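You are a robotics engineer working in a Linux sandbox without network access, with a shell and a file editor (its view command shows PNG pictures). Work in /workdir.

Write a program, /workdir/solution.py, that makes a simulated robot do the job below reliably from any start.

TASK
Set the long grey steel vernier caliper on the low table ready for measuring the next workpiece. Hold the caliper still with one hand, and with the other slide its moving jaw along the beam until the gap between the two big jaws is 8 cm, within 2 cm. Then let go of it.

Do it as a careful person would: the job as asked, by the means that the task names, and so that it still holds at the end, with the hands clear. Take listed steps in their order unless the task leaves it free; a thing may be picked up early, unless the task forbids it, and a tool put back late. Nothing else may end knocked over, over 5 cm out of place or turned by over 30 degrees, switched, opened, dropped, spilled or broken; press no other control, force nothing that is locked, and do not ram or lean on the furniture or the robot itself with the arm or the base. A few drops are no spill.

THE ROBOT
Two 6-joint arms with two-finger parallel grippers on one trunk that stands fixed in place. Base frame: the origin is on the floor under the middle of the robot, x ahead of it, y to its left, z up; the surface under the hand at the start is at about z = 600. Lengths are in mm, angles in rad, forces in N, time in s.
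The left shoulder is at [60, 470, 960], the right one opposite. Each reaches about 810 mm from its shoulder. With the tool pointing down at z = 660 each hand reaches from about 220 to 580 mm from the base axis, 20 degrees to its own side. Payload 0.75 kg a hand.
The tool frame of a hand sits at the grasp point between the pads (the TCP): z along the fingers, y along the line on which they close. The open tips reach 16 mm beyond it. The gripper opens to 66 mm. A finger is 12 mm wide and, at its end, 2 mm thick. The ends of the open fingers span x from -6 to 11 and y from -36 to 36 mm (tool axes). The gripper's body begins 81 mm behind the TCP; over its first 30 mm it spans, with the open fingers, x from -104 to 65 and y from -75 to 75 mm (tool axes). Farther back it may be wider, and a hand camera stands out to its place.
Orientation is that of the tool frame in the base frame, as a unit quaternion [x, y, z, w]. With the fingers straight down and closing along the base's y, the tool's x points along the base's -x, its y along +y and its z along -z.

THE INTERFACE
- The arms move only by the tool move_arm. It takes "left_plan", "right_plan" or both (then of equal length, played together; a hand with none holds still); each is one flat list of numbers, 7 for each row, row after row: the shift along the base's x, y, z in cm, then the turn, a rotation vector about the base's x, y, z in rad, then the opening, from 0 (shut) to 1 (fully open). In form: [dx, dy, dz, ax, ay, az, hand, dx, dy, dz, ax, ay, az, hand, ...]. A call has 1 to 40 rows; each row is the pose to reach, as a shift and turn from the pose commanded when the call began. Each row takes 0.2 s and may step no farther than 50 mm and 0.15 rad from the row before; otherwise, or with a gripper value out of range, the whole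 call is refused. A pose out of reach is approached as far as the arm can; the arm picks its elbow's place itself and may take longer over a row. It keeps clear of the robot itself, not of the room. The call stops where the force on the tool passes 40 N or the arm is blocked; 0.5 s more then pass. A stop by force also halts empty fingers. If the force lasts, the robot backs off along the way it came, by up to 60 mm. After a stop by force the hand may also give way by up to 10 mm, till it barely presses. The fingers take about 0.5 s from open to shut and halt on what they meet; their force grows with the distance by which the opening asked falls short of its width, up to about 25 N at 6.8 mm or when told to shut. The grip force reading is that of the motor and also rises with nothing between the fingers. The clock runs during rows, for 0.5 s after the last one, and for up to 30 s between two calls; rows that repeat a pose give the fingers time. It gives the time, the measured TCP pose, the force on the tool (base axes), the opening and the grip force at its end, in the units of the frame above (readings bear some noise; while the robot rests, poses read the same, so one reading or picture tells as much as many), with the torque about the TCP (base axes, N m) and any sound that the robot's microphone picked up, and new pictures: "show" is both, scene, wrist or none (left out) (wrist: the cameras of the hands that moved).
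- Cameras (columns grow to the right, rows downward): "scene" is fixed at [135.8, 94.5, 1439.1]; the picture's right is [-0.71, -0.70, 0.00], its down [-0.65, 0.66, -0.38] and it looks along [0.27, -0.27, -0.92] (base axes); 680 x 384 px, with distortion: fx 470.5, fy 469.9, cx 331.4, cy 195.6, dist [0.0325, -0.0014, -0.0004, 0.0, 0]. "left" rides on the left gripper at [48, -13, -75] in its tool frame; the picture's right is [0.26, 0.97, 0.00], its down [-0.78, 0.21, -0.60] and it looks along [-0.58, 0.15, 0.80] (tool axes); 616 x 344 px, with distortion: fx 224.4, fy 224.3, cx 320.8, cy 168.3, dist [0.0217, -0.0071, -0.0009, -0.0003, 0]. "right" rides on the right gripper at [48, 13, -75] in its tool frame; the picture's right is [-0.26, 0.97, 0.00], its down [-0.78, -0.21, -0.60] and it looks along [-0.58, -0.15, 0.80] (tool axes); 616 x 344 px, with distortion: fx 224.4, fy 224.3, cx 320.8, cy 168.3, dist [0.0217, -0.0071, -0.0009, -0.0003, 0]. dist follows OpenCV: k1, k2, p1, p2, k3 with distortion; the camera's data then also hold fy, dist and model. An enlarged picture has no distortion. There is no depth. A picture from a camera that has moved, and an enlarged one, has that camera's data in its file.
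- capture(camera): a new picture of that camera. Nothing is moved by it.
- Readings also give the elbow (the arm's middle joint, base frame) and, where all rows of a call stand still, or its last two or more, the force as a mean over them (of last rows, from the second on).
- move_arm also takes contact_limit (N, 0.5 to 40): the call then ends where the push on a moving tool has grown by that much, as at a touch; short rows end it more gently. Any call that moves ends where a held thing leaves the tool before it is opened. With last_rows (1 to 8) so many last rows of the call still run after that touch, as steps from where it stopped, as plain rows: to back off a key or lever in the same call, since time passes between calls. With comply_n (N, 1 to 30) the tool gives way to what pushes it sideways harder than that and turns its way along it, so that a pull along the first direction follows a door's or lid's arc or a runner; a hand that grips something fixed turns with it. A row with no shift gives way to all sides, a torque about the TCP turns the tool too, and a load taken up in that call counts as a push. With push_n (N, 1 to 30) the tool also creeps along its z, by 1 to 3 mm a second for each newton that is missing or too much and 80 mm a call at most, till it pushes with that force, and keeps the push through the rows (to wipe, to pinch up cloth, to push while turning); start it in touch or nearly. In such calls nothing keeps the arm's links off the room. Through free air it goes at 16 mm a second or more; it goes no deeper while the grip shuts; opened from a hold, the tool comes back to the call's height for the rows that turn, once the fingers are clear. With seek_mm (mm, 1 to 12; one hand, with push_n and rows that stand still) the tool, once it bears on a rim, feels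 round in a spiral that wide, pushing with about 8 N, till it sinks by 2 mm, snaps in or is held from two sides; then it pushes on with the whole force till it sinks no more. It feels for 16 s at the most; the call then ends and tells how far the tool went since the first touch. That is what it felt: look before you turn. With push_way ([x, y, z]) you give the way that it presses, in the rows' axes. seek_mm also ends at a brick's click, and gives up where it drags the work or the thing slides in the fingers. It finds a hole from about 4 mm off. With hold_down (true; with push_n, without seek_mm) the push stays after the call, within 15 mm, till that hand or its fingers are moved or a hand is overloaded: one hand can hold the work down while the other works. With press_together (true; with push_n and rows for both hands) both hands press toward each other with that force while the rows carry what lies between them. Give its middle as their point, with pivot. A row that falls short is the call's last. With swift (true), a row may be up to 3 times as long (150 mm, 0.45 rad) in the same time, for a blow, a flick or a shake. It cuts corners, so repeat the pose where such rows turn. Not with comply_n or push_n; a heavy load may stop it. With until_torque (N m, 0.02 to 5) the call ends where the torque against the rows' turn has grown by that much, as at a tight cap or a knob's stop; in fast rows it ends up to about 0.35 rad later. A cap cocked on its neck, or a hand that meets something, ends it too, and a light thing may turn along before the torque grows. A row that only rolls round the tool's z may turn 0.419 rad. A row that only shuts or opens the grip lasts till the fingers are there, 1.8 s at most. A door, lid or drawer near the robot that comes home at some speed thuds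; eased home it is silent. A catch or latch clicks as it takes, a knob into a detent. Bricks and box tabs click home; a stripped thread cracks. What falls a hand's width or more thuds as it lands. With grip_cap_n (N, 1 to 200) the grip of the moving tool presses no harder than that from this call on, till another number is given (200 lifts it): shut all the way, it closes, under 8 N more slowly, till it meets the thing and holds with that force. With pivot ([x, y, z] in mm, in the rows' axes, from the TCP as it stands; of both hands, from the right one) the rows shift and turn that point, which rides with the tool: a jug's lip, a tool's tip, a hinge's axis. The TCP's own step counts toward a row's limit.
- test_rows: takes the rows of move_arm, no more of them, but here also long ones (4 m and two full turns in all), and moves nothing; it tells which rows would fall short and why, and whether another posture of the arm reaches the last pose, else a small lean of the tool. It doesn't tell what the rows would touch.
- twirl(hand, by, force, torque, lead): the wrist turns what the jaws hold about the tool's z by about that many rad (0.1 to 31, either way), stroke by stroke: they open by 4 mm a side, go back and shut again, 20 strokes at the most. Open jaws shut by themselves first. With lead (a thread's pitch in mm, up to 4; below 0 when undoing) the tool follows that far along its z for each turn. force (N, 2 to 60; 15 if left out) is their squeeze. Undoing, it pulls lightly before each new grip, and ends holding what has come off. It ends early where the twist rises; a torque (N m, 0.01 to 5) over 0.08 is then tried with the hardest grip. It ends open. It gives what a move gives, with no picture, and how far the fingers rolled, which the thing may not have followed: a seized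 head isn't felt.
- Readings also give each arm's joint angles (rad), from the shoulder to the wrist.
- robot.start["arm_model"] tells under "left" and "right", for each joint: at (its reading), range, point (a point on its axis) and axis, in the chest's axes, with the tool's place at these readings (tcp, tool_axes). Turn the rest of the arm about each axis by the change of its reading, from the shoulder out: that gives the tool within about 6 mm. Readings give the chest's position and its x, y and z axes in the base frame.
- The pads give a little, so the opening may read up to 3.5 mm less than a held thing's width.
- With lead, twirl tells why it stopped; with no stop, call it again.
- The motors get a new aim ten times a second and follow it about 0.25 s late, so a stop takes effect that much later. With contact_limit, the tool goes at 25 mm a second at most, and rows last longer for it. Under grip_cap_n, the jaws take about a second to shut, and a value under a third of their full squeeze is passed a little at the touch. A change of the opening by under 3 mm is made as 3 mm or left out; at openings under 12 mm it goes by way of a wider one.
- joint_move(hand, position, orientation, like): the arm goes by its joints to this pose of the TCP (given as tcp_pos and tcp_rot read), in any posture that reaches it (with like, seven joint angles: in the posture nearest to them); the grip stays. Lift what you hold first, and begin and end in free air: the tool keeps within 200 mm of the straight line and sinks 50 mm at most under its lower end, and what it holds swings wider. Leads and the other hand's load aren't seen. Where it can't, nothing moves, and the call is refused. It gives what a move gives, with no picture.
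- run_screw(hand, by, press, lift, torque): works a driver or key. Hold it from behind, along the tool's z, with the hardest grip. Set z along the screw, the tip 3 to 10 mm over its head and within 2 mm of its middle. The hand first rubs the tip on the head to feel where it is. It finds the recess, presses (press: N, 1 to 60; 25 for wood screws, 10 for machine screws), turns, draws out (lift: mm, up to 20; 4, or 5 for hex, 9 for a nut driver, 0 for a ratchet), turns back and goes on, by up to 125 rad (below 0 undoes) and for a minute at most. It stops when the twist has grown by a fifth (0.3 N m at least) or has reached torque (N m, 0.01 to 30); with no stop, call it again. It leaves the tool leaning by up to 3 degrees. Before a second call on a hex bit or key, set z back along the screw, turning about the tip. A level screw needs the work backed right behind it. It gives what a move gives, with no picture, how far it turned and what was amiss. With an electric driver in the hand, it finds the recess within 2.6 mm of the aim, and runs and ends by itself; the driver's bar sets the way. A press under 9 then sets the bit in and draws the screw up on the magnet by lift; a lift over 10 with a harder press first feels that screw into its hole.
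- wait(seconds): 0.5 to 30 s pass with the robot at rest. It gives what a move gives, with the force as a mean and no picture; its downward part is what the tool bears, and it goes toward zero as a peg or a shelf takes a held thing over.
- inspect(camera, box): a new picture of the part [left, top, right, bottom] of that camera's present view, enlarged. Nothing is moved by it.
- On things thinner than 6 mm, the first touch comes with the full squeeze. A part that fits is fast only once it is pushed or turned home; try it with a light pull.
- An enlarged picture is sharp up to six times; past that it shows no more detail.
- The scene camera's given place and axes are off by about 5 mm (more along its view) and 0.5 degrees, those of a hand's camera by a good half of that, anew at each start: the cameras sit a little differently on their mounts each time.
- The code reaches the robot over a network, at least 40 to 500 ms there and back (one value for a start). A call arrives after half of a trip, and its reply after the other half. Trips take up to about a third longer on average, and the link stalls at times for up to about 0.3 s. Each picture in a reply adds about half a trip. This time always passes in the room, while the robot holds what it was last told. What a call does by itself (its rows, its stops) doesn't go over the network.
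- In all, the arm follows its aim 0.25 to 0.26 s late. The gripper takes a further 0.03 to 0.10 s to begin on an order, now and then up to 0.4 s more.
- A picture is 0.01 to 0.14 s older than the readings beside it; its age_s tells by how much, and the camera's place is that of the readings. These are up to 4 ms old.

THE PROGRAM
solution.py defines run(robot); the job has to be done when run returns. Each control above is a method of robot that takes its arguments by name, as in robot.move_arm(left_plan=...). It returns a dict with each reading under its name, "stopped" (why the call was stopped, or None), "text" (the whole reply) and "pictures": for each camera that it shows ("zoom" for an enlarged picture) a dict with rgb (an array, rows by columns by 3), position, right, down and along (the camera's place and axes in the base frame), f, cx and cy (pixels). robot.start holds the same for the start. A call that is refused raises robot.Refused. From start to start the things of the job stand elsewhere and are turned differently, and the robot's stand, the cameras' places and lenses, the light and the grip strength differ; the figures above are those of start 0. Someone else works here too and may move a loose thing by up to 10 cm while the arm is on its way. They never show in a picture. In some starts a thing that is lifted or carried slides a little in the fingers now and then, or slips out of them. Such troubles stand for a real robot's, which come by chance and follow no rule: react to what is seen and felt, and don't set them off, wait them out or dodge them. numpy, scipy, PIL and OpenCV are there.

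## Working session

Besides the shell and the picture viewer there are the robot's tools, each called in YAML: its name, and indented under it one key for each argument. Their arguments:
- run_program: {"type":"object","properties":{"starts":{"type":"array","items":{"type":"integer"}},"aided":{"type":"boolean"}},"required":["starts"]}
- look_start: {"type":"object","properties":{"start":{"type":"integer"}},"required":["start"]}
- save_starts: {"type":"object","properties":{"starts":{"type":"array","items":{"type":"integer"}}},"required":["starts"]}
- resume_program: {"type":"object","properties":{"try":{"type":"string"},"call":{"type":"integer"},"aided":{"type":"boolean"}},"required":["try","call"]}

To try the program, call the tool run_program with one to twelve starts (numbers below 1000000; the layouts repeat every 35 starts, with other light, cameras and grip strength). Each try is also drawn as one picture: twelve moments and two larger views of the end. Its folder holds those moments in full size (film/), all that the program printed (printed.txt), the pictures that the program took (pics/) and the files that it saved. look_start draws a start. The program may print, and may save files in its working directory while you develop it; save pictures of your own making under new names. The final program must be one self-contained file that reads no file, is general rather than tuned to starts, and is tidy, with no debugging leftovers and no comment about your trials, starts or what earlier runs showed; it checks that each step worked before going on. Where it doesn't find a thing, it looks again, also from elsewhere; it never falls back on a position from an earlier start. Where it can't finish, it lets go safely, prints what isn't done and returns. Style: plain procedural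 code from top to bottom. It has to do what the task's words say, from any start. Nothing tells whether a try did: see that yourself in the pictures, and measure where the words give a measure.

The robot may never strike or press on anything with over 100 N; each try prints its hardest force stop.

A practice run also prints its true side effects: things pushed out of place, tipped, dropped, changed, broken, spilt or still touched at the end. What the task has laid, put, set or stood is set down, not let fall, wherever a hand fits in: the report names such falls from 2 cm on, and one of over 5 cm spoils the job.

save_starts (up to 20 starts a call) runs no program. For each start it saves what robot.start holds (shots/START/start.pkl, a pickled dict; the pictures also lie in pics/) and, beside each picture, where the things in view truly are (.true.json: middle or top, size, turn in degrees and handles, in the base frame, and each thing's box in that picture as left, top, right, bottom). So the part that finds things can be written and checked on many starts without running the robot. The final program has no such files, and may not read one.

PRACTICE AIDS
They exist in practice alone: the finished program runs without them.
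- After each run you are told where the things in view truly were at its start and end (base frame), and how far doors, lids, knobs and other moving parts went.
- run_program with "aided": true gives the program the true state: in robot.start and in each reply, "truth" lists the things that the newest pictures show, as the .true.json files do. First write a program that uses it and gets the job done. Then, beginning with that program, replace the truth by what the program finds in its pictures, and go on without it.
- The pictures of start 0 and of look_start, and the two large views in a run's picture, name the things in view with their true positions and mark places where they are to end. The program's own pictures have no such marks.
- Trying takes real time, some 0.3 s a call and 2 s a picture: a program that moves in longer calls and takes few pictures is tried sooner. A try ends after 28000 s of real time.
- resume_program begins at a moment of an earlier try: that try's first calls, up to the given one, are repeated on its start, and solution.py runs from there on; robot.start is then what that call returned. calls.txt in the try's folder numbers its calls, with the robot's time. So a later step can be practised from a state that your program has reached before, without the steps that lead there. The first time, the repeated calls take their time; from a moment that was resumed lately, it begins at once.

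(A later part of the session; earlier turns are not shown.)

run_program:
  starts: [30,31,32,33,34,1000,2017,3058,4411,5300]

```text
start 30: the program ran to its end; ended at 324 s after 178 calls; force stops 0; side effects: none; picture: runs/047_start30/film.png
truly, at the start (base frame, mm): long vernier caliper middle [245.0, 111.0, 604.0], turned 103.0 degrees; long vernier caliper slider middle [267.0, 9.0, 603.0], slid to 2.0 (shut 0.0, open 200.0); long vernier caliper lock screw middle [227.0, 8.0, 605.0], turned to 0.0 degrees (shut 0.0, open 90.0); dark steel plate middle [495.0, -313.0, 603.0], turned 90.0 degrees; pipe wrench middle [730.0, 105.0, 615.0], turned 176.0 degrees
truly, at the end (base frame, mm): long vernier caliper middle [247.0, 112.0, 604.0], turned 102.0 degrees; long vernier caliper slider middle [251.0, 84.0, 603.0], slid to 78.5 (shut 0.0, open 200.0); dark steel plate middle [495.0, -313.0, 603.0], turned 90.0 degrees; pipe wrench middle [730.0, 105.0, 615.0], turned 176.0 degrees
truly, parts that move: long vernier caliper slider slides from 0 (shut) to 200 (open) mm: 2 at the start, -0 to 78.5 on the way, 78.5 at the end; long vernier caliper lock screw turns from 0 (shut) to 90 (open) degrees: 0 at the start, 0 to 0 on the way, 0 at the end
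Drawing the caliper to where both hands reach it.
Holding the beam and sliding the jaw from a gap of 2 mm.
Putting the caliper back in its place.
The gap is 78 mm and the hands are clear.

start 31: the program ran to its end; ended at 415 s after 250 calls; force stops 0; side effects: none; picture: runs/047_start31/film.png
truly, at the start (base frame, mm): long vernier caliper middle [377.0, 73.0, 604.0], turned 176.0 degrees; long vernier caliper slider middle [481.0, 64.0, 603.0], slid to 2.0 (shut 0.0, open 200.0); long vernier caliper lock screw middle [470.0, 26.0, 605.0], turned to 0.0 degrees (shut 0.0, open 90.0); dark steel plate middle [595.0, -313.0, 603.0], turned 90.0 degrees; pipe wrench middle [830.0, 105.0, 615.0], turned 176.0 degrees
truly, at the end (base frame, mm): long vernier caliper middle [374.0, 75.0, 604.0], turned 176.0 degrees; long vernier caliper slider middle [402.0, 71.0, 603.0], slid to 78.1 (shut 0.0, open 200.0); dark steel plate middle [595.0, -313.0, 603.0], turned 90.0 degrees; long vernier caliper lock screw middle [392.0, 32.0, 605.0], turned to 0.0 degrees (shut 0.0, open 90.0)
truly, parts that move: long vernier caliper slider slides from 0 (shut) to 200 (open) mm: 2 at the start, 1.5 to 78.2 on the way, 78.1 at the end; long vernier caliper lock screw turns from 0 (shut) to 90 (open) degrees: 0 at the start, 0 to 0 on the way, 0 at the end
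Drawing the caliper to where both hands reach it.
Holding the beam and sliding the jaw from a gap of 1 mm.
Setback: the caliper is not where it was seen.
Holding the beam and sliding the jaw from a gap of 1 mm.
Putting the caliper back in its place.
Putting the caliper back in its place.
The gap is 77 mm and the hands are clear.

start 32: the program ran to its end; ended at 312 s after 205 calls; force stops 0; side effects: none; picture: runs/047_start32/film.png
truly, at the start (base frame, mm): long vernier caliper middle [346.0, -21.0, 604.0], turned 174.0 degrees; long vernier caliper slider middle [450.0, -34.0, 603.0], slid to 2.0 (shut 0.0, open 200.0); long vernier caliper lock screw middle [438.0, -72.0, 605.0], turned to 0.0 degrees (shut 0.0, open 90.0); dark steel plate middle [595.0, -412.0, 603.0], turned 90.0 degrees
truly, at the end (base frame, mm): long vernier caliper middle [352.0, -19.0, 604.0], turned 174.0 degrees; long vernier caliper slider middle [379.0, -23.0, 604.0], slid to 79.2 (shut 0.0, open 200.0); dark steel plate middle [595.0, -412.0, 603.0], turned 90.0 degrees; long vernier caliper lock screw middle [367.0, -61.0, 605.0], turned to 0.0 degrees (shut 0.0, open 90.0)
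truly, parts that move: long vernier caliper slider slides from 0 (shut) to 200 (open) mm: 2 at the start, 1.7 to 79.8 on the way, 79.2 at the end; long vernier caliper lock screw turns from 0 (shut) to 90 (open) degrees: 0 at the start, 0 to 0 on the way, 0 at the end
Drawing the caliper to where both hands reach it.
Holding the beam and sliding the jaw from a gap of 3 mm.
Putting the caliper back in its place.
Setback: the caliper is not where it was seen.
Putting the caliper back in its place.
Setback: the caliper is not where it was seen.
Putting the caliper back in its place.
The gap is 79 mm and the hands are clear.

start 33: the program ran to its end; ended at 343 s after 201 calls; force stops 0; side effects: none; picture: runs/047_start33/film.png
truly, at the start (base frame, mm): long vernier caliper middle [423.0, 22.0, 604.0], turned 118.0 degrees; long vernier caliper slider middle [471.0, -71.0, 603.0], slid to 2.0 (shut 0.0, open 200.0); long vernier caliper lock screw middle [433.0, -83.0, 605.0], turned to 0.0 degrees (shut 0.0, open 90.0); dark steel plate middle [595.0, -413.0, 603.0], turned 90.0 degrees
truly, at the end (base frame, mm): long vernier caliper middle [421.0, 24.0, 604.0], turned 118.0 degrees; long vernier caliper slider middle [433.0, -2.0, 603.0], slid to 77.9 (shut 0.0, open 200.0); dark steel plate middle [595.0, -413.0, 603.0], turned 90.0 degrees; long vernier caliper lock screw middle [394.0, -14.0, 605.0], turned to 0.0 degrees (shut 0.0, open 90.0)
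truly, parts that move: long vernier caliper slider slides from 0 (shut) to 200 (open) mm: 2 at the start, 1.3 to 78.9 on the way, 77.9 at the end; long vernier caliper lock screw turns from 0 (shut) to 90 (open) degrees: 0 at the start, 0 to 0 on the way, 0 at the end
Drawing the caliper to where both hands reach it.
Setback: a grip was lost.
Drawing the caliper to where both hands reach it.
Holding the beam and sliding the jaw from a gap of 2 mm.
Putting the caliper back in its place.
The gap is 78 mm and the hands are clear.

start 34: the program ran to its end; ended at 336 s after 195 calls; force stops 0; side effects: none; picture: runs/047_start34/film.png
truly, at the start (base frame, mm): long vernier caliper middle [345.0, 76.0, 604.0], turned 133.0 degrees; long vernier caliper slider middle [414.0, -2.0, 603.0], slid to 2.0 (shut 0.0, open 200.0); long vernier caliper lock screw middle [380.0, -23.0, 605.0], turned to 0.0 degrees (shut 0.0, open 90.0); dark steel plate middle [595.0, -363.0, 603.0], turned 90.0 degrees
truly, at the end (base frame, mm): long vernier caliper middle [347.0, 72.0, 604.0], turned 133.0 degrees; long vernier caliper slider middle [364.0, 52.0, 603.0], slid to 80.4 (shut 0.0, open 200.0); dark steel plate middle [595.0, -363.0, 603.0], turned 90.0 degrees; long vernier caliper lock screw middle [329.0, 31.0, 605.0], turned to 0.0 degrees (shut 0.0, open 90.0)
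truly, parts that move: long vernier caliper slider slides from 0 (shut) to 200 (open) mm: 2 at the start, 2 to 80.5 on the way, 80.4 at the end; long vernier caliper lock screw turns from 0 (shut) to 90 (open) degrees: 0 at the start, 0 to 0 on the way, 0 at the end
Drawing the caliper to where both hands reach it.
Setback: the caliper is out of reach.
Drawing the caliper to where both hands reach it.
Setback: the caliper is not where it was seen.
Drawing the caliper to where both hands reach it.
Holding the beam and sliding the jaw from a gap of 5 mm.
Putting the caliper back in its place.
The gap is 81 mm and the hands are clear.

start 1000: the program ran to its end; ended at 545 s after 247 calls; force stops 0; side effects: none; picture: runs/047_start1000/film.png
truly, at the start (base frame, mm): long vernier caliper middle [482.0, 91.0, 604.0], turned 44.0 degrees; long vernier caliper slider middle [405.0, 20.0, 603.0], slid to 2.0 (shut 0.0, open 200.0); dark steel plate middle [595.0, -312.0, 603.0], turned 90.0 degrees
truly, at the end (base frame, mm): long vernier caliper middle [471.0, 101.0, 604.0], turned 38.0 degrees; long vernier caliper slider middle [448.0, 86.0, 603.0], slid to 79.1 (shut 0.0, open 200.0); dark steel plate middle [595.0, -312.0, 603.0], turned 90.0 degrees; long vernier caliper lock screw middle [430.0, 122.0, 605.0], turned to 0.0 degrees (shut 0.0, open 90.0)
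truly, parts that move: long vernier caliper slider slides from 0 (shut) to 200 (open) mm: 2 at the start, -0 to 79.1 on the way, 79.1 at the end; long vernier caliper lock screw turns from 0 (shut) to 90 (open) degrees: 0 at the start, 0 to 0 on the way, 0 at the end
Drawing the caliper to where both hands reach it.
Holding the beam and sliding the jaw from a gap of 0 mm.
Putting the caliper back in its place.
Setback: the caliper is not where it was seen.
Putting the caliper back in its place.
Putting the caliper back in its place.
Setback: the caliper is out of reach.
Putting the caliper back in its place.
Setback: the caliper is out of reach.
Putting the caliper back in its place.
Setback: the caliper is out of reach.
Putting the caliper back in its place.
Setback: the caliper is out of reach.
Putting the caliper back in its place.
Setback: the caliper is out of reach.
Putting the caliper back in its place.
Setback: the caliper is out of reach.
Putting the caliper back in its place.
Setback: the caliper is out of reach.
Putting the caliper back in its place.
Setback: the caliper is out of reach.
Putting the caliper back in its place.
Setback: the caliper is out of reach.
The gap is 79 mm and the hands are clear.

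start 2017: the program ran to its end; ended at 258 s after 165 calls; force stops 0; side effects: none; picture: runs/047_start2017/film.png
truly, at the start (base frame, mm): long vernier caliper middle [396.0, 21.0, 604.0], turned 63.0 degrees; long vernier caliper slider middle [347.0, -72.0, 603.0], slid to 2.0 (shut 0.0, open 200.0); dark steel plate middle [545.0, -363.0, 603.0], turned 90.0 degrees; long vernier caliper lock screw middle [316.0, -47.0, 605.0], turned to 0.0 degrees (shut 0.0, open 90.0)
truly, at the end (base frame, mm): long vernier caliper middle [398.0, 25.0, 604.0], turned 69.0 degrees; long vernier caliper slider middle [386.0, -2.0, 604.0], slid to 77.4 (shut 0.0, open 200.0); dark steel plate middle [545.0, -363.0, 603.0], turned 90.0 degrees; long vernier caliper lock screw middle [352.0, 20.0, 605.0], turned to 0.0 degrees (shut 0.0, open 90.0)
truly, parts that move: long vernier caliper slider slides from 0 (shut) to 200 (open) mm: 2 at the start, 1.8 to 78.2 on the way, 77.4 at the end; long vernier caliper lock screw turns from 0 (shut) to 90 (open) degrees: 0 at the start, 0 to 0 on the way, 0 at the end
Drawing the caliper to where both hands reach it.
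Holding the beam and sliding the jaw from a gap of 2 mm.
Putting the caliper back in its place.
The gap is 78 mm and the hands are clear.

start 3058: the program ran to its end; ended at 321 s after 171 calls; force stops 0; side effects: none; picture: runs/047_start3058/film.png
truly, at the start (base frame, mm): long vernier caliper middle [352.0, 70.0, 604.0], turned 132.0 degrees; long vernier caliper slider middle [421.0, -9.0, 603.0], slid to 2.0 (shut 0.0, open 200.0); dark steel plate middle [545.0, -363.0, 603.0], turned 90.0 degrees; long vernier caliper lock screw middle [386.0, -29.0, 605.0], turned to 0.0 degrees (shut 0.0, open 90.0); pipe wrench middle [780.0, 55.0, 615.0], turned 176.0 degrees
truly, at the end (base frame, mm): long vernier caliper middle [355.0, 68.0, 604.0], turned 132.0 degrees; long vernier caliper slider middle [373.0, 45.0, 603.0], slid to 77.7 (shut 0.0, open 200.0); dark steel plate middle [545.0, -363.0, 603.0], turned 90.0 degrees; long vernier caliper lock screw middle [339.0, 25.0, 605.0], turned to 0.0 degrees (shut 0.0, open 90.0)
truly, parts that move: long vernier caliper slider slides from 0 (shut) to 200 (open) mm: 2 at the start, 1.2 to 77.7 on the way, 77.7 at the end; long vernier caliper lock screw turns from 0 (shut) to 90 (open) degrees: 0 at the start, 0 to 0 on the way, 0 at the end
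Drawing the caliper to where both hands reach it.
Holding the beam and sliding the jaw from a gap of 2 mm.
Putting the caliper back in its place.
The gap is 79 mm and the hands are clear.

start 4411: the program ran to its end; ended at 241 s after 155 calls; force stops 0; side effects: none; picture: runs/047_start4411/film.png
truly, at the start (base frame, mm): long vernier caliper middle [256.0, 9.0, 604.0], turned 96.0 degrees; long vernier caliper slider middle [265.0, -95.0, 603.0], slid to 2.0 (shut 0.0, open 200.0); dark steel plate middle [545.0, -413.0, 603.0], turned 90.0 degrees; pipe wrench middle [780.0, 5.0, 615.0], turned 176.0 degrees
truly, at the end (base frame, mm): long vernier caliper middle [257.0, 9.0, 604.0], turned 96.0 degrees; long vernier caliper slider middle [258.0, -14.0, 603.0], slid to 83.3 (shut 0.0, open 200.0); dark steel plate middle [545.0, -413.0, 603.0], turned 90.0 degrees
truly, parts that move: long vernier caliper slider slides from 0 (shut) to 200 (open) mm: 2 at the start, -0 to 83.3 on the way, 83.3 at the end; long vernier caliper lock screw turns from 0 (shut) to 90 (open) degrees: 0 at the start, 0 to 0 on the way, 0 at the end
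Drawing the caliper to where both hands reach it.
Setback: a move was stopped: stopped in row 5 (right hand): the held thing left the tool; the commanded pose is now the measured one.
Holding the beam and sliding the jaw from a gap of 1 mm.
Putting the caliper back in its place.
The gap is 83 mm and the hands are clear.

start 5300: the program ran to its end; ended at 328 s after 197 calls; force stops 0; side effects: none; picture: runs/047_start5300/film.png
truly, at the start (base frame, mm): long vernier caliper middle [344.0, 68.0, 604.0], turned 167.0 degrees; long vernier caliper slider middle [445.0, 42.0, 603.0], slid to 2.0 (shut 0.0, open 200.0); long vernier caliper lock screw middle [429.0, 6.0, 605.0], turned to 0.0 degrees (shut 0.0, open 90.0)
truly, at the end (base frame, mm): long vernier caliper middle [346.0, 69.0, 604.0], turned 166.0 degrees; long vernier caliper slider middle [377.0, 60.0, 603.0], slid to 75.0 (shut 0.0, open 200.0); dark steel plate middle [595.0, -363.0, 603.0], turned 90.0 degrees; long vernier caliper lock screw middle [359.0, 24.0, 605.0], turned to 0.0 degrees (shut 0.0, open 90.0)
truly, parts that move: long vernier caliper slider slides from 0 (shut) to 200 (open) mm: 2 at the start, 1.9 to 75.3 on the way, 75 at the end; long vernier caliper lock screw turns from 0 (shut) to 90 (open) degrees: 0 at the start, 0 to 0 on the way, 0 at the end
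Drawing the caliper to where both hands reach it.
Holding the beam and sliding the jaw from a gap of 4 mm.
Putting the caliper back in its place.
Setback: a move was stopped: stopped in row 6 (left hand): the held thing left the tool; the commanded pose is now the measured one.
Putting the caliper back in its place.
The gap is 77 mm and the hands are clear.
```

View /workdir/runs/047_start1000/film.png

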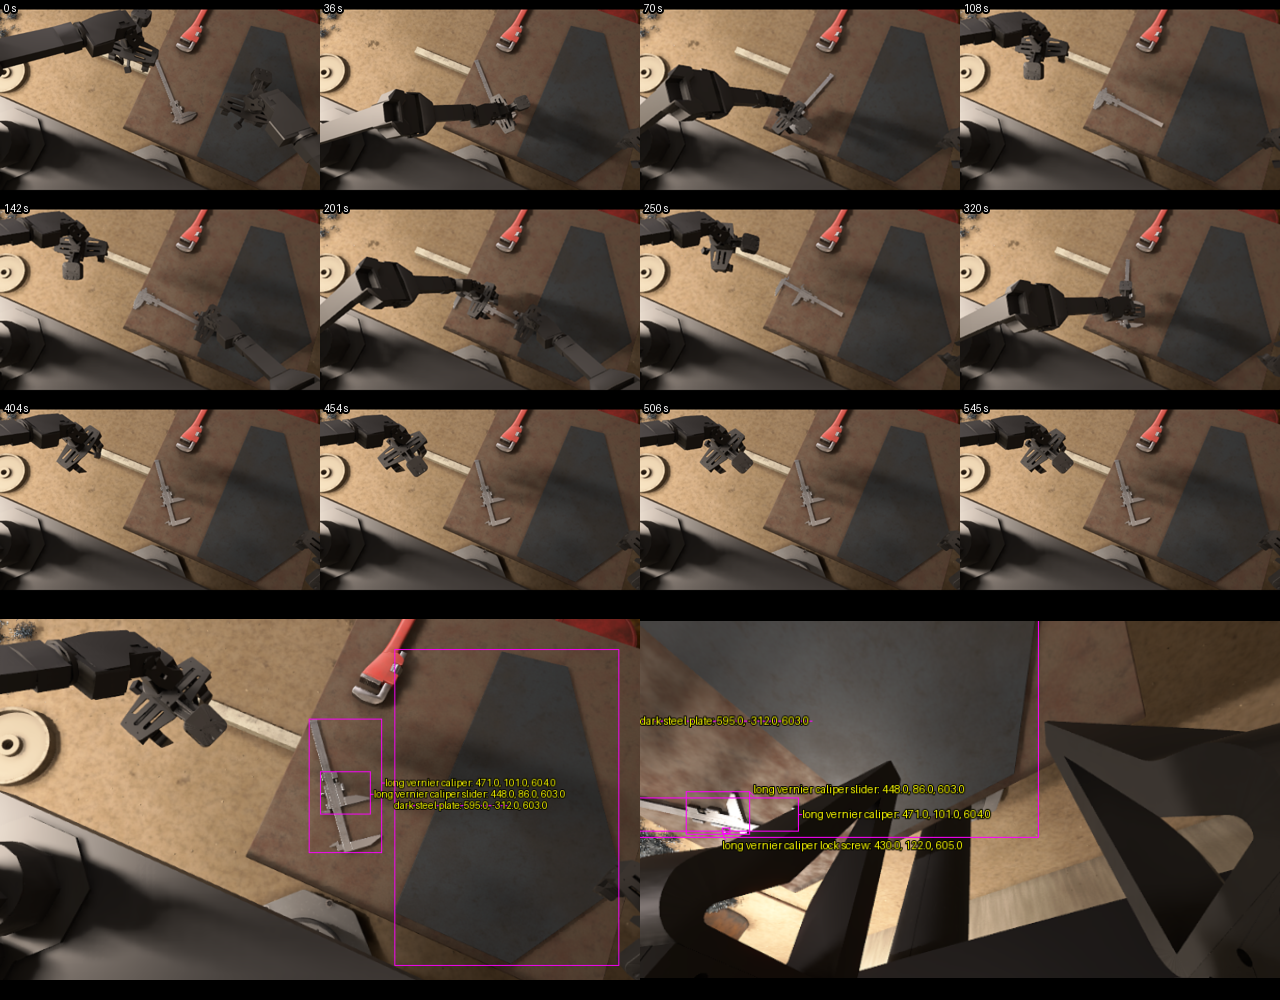

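```bash
cd /workdir; ls runs/047_start30/film; python3 - <<'EOF'
import glob,cv2,numpy as np
T=[]
for s in (30,31,32,33,34,1000,2017,3058,4411,5300):
    z=sorted(glob.glob(f'runs/047_start{s}/pics/*_zoom.png'))[-1]
    im=cv2.imread(z); k=min(380/im.shape[1],300/im.shape[0]); im=cv2.resize(im,None,fx=k,fy=k,interpolation=cv2.INTER_AREA)
    c=np.zeros((300,380,3),np.uint8); c[:im.shape[0],:im.shape[1]]=im
    cv2.putText(c,str(s),(5,20),0,0.7,(0,255,255),2); T.append(c)
cv2.imwrite('/tmp/ends.png',np.vstack([np.hstack(T[:5]),np.hstack(T[5:])]))
EOF
cmp solution.py dev/final_v2.py && echo same
```

```text
00_0s.png
01_19s.png
02_57s.png
03_67s.png
04_84s.png
05_109s.png
06_141s.png
07_171s.png
08_202s.png
09_227s.png
10_299s.png
11_324s.png
same
```

View /tmp/ends.png

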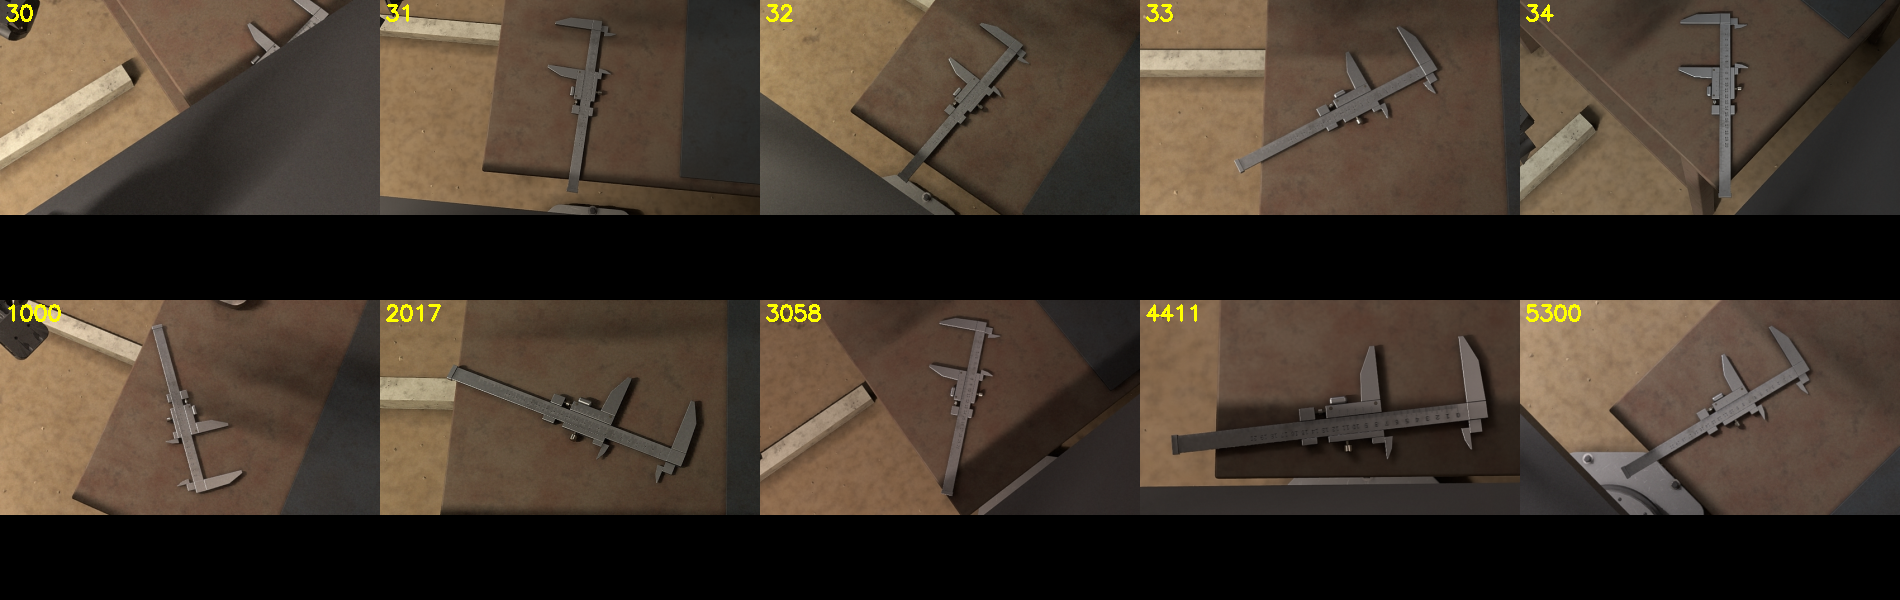

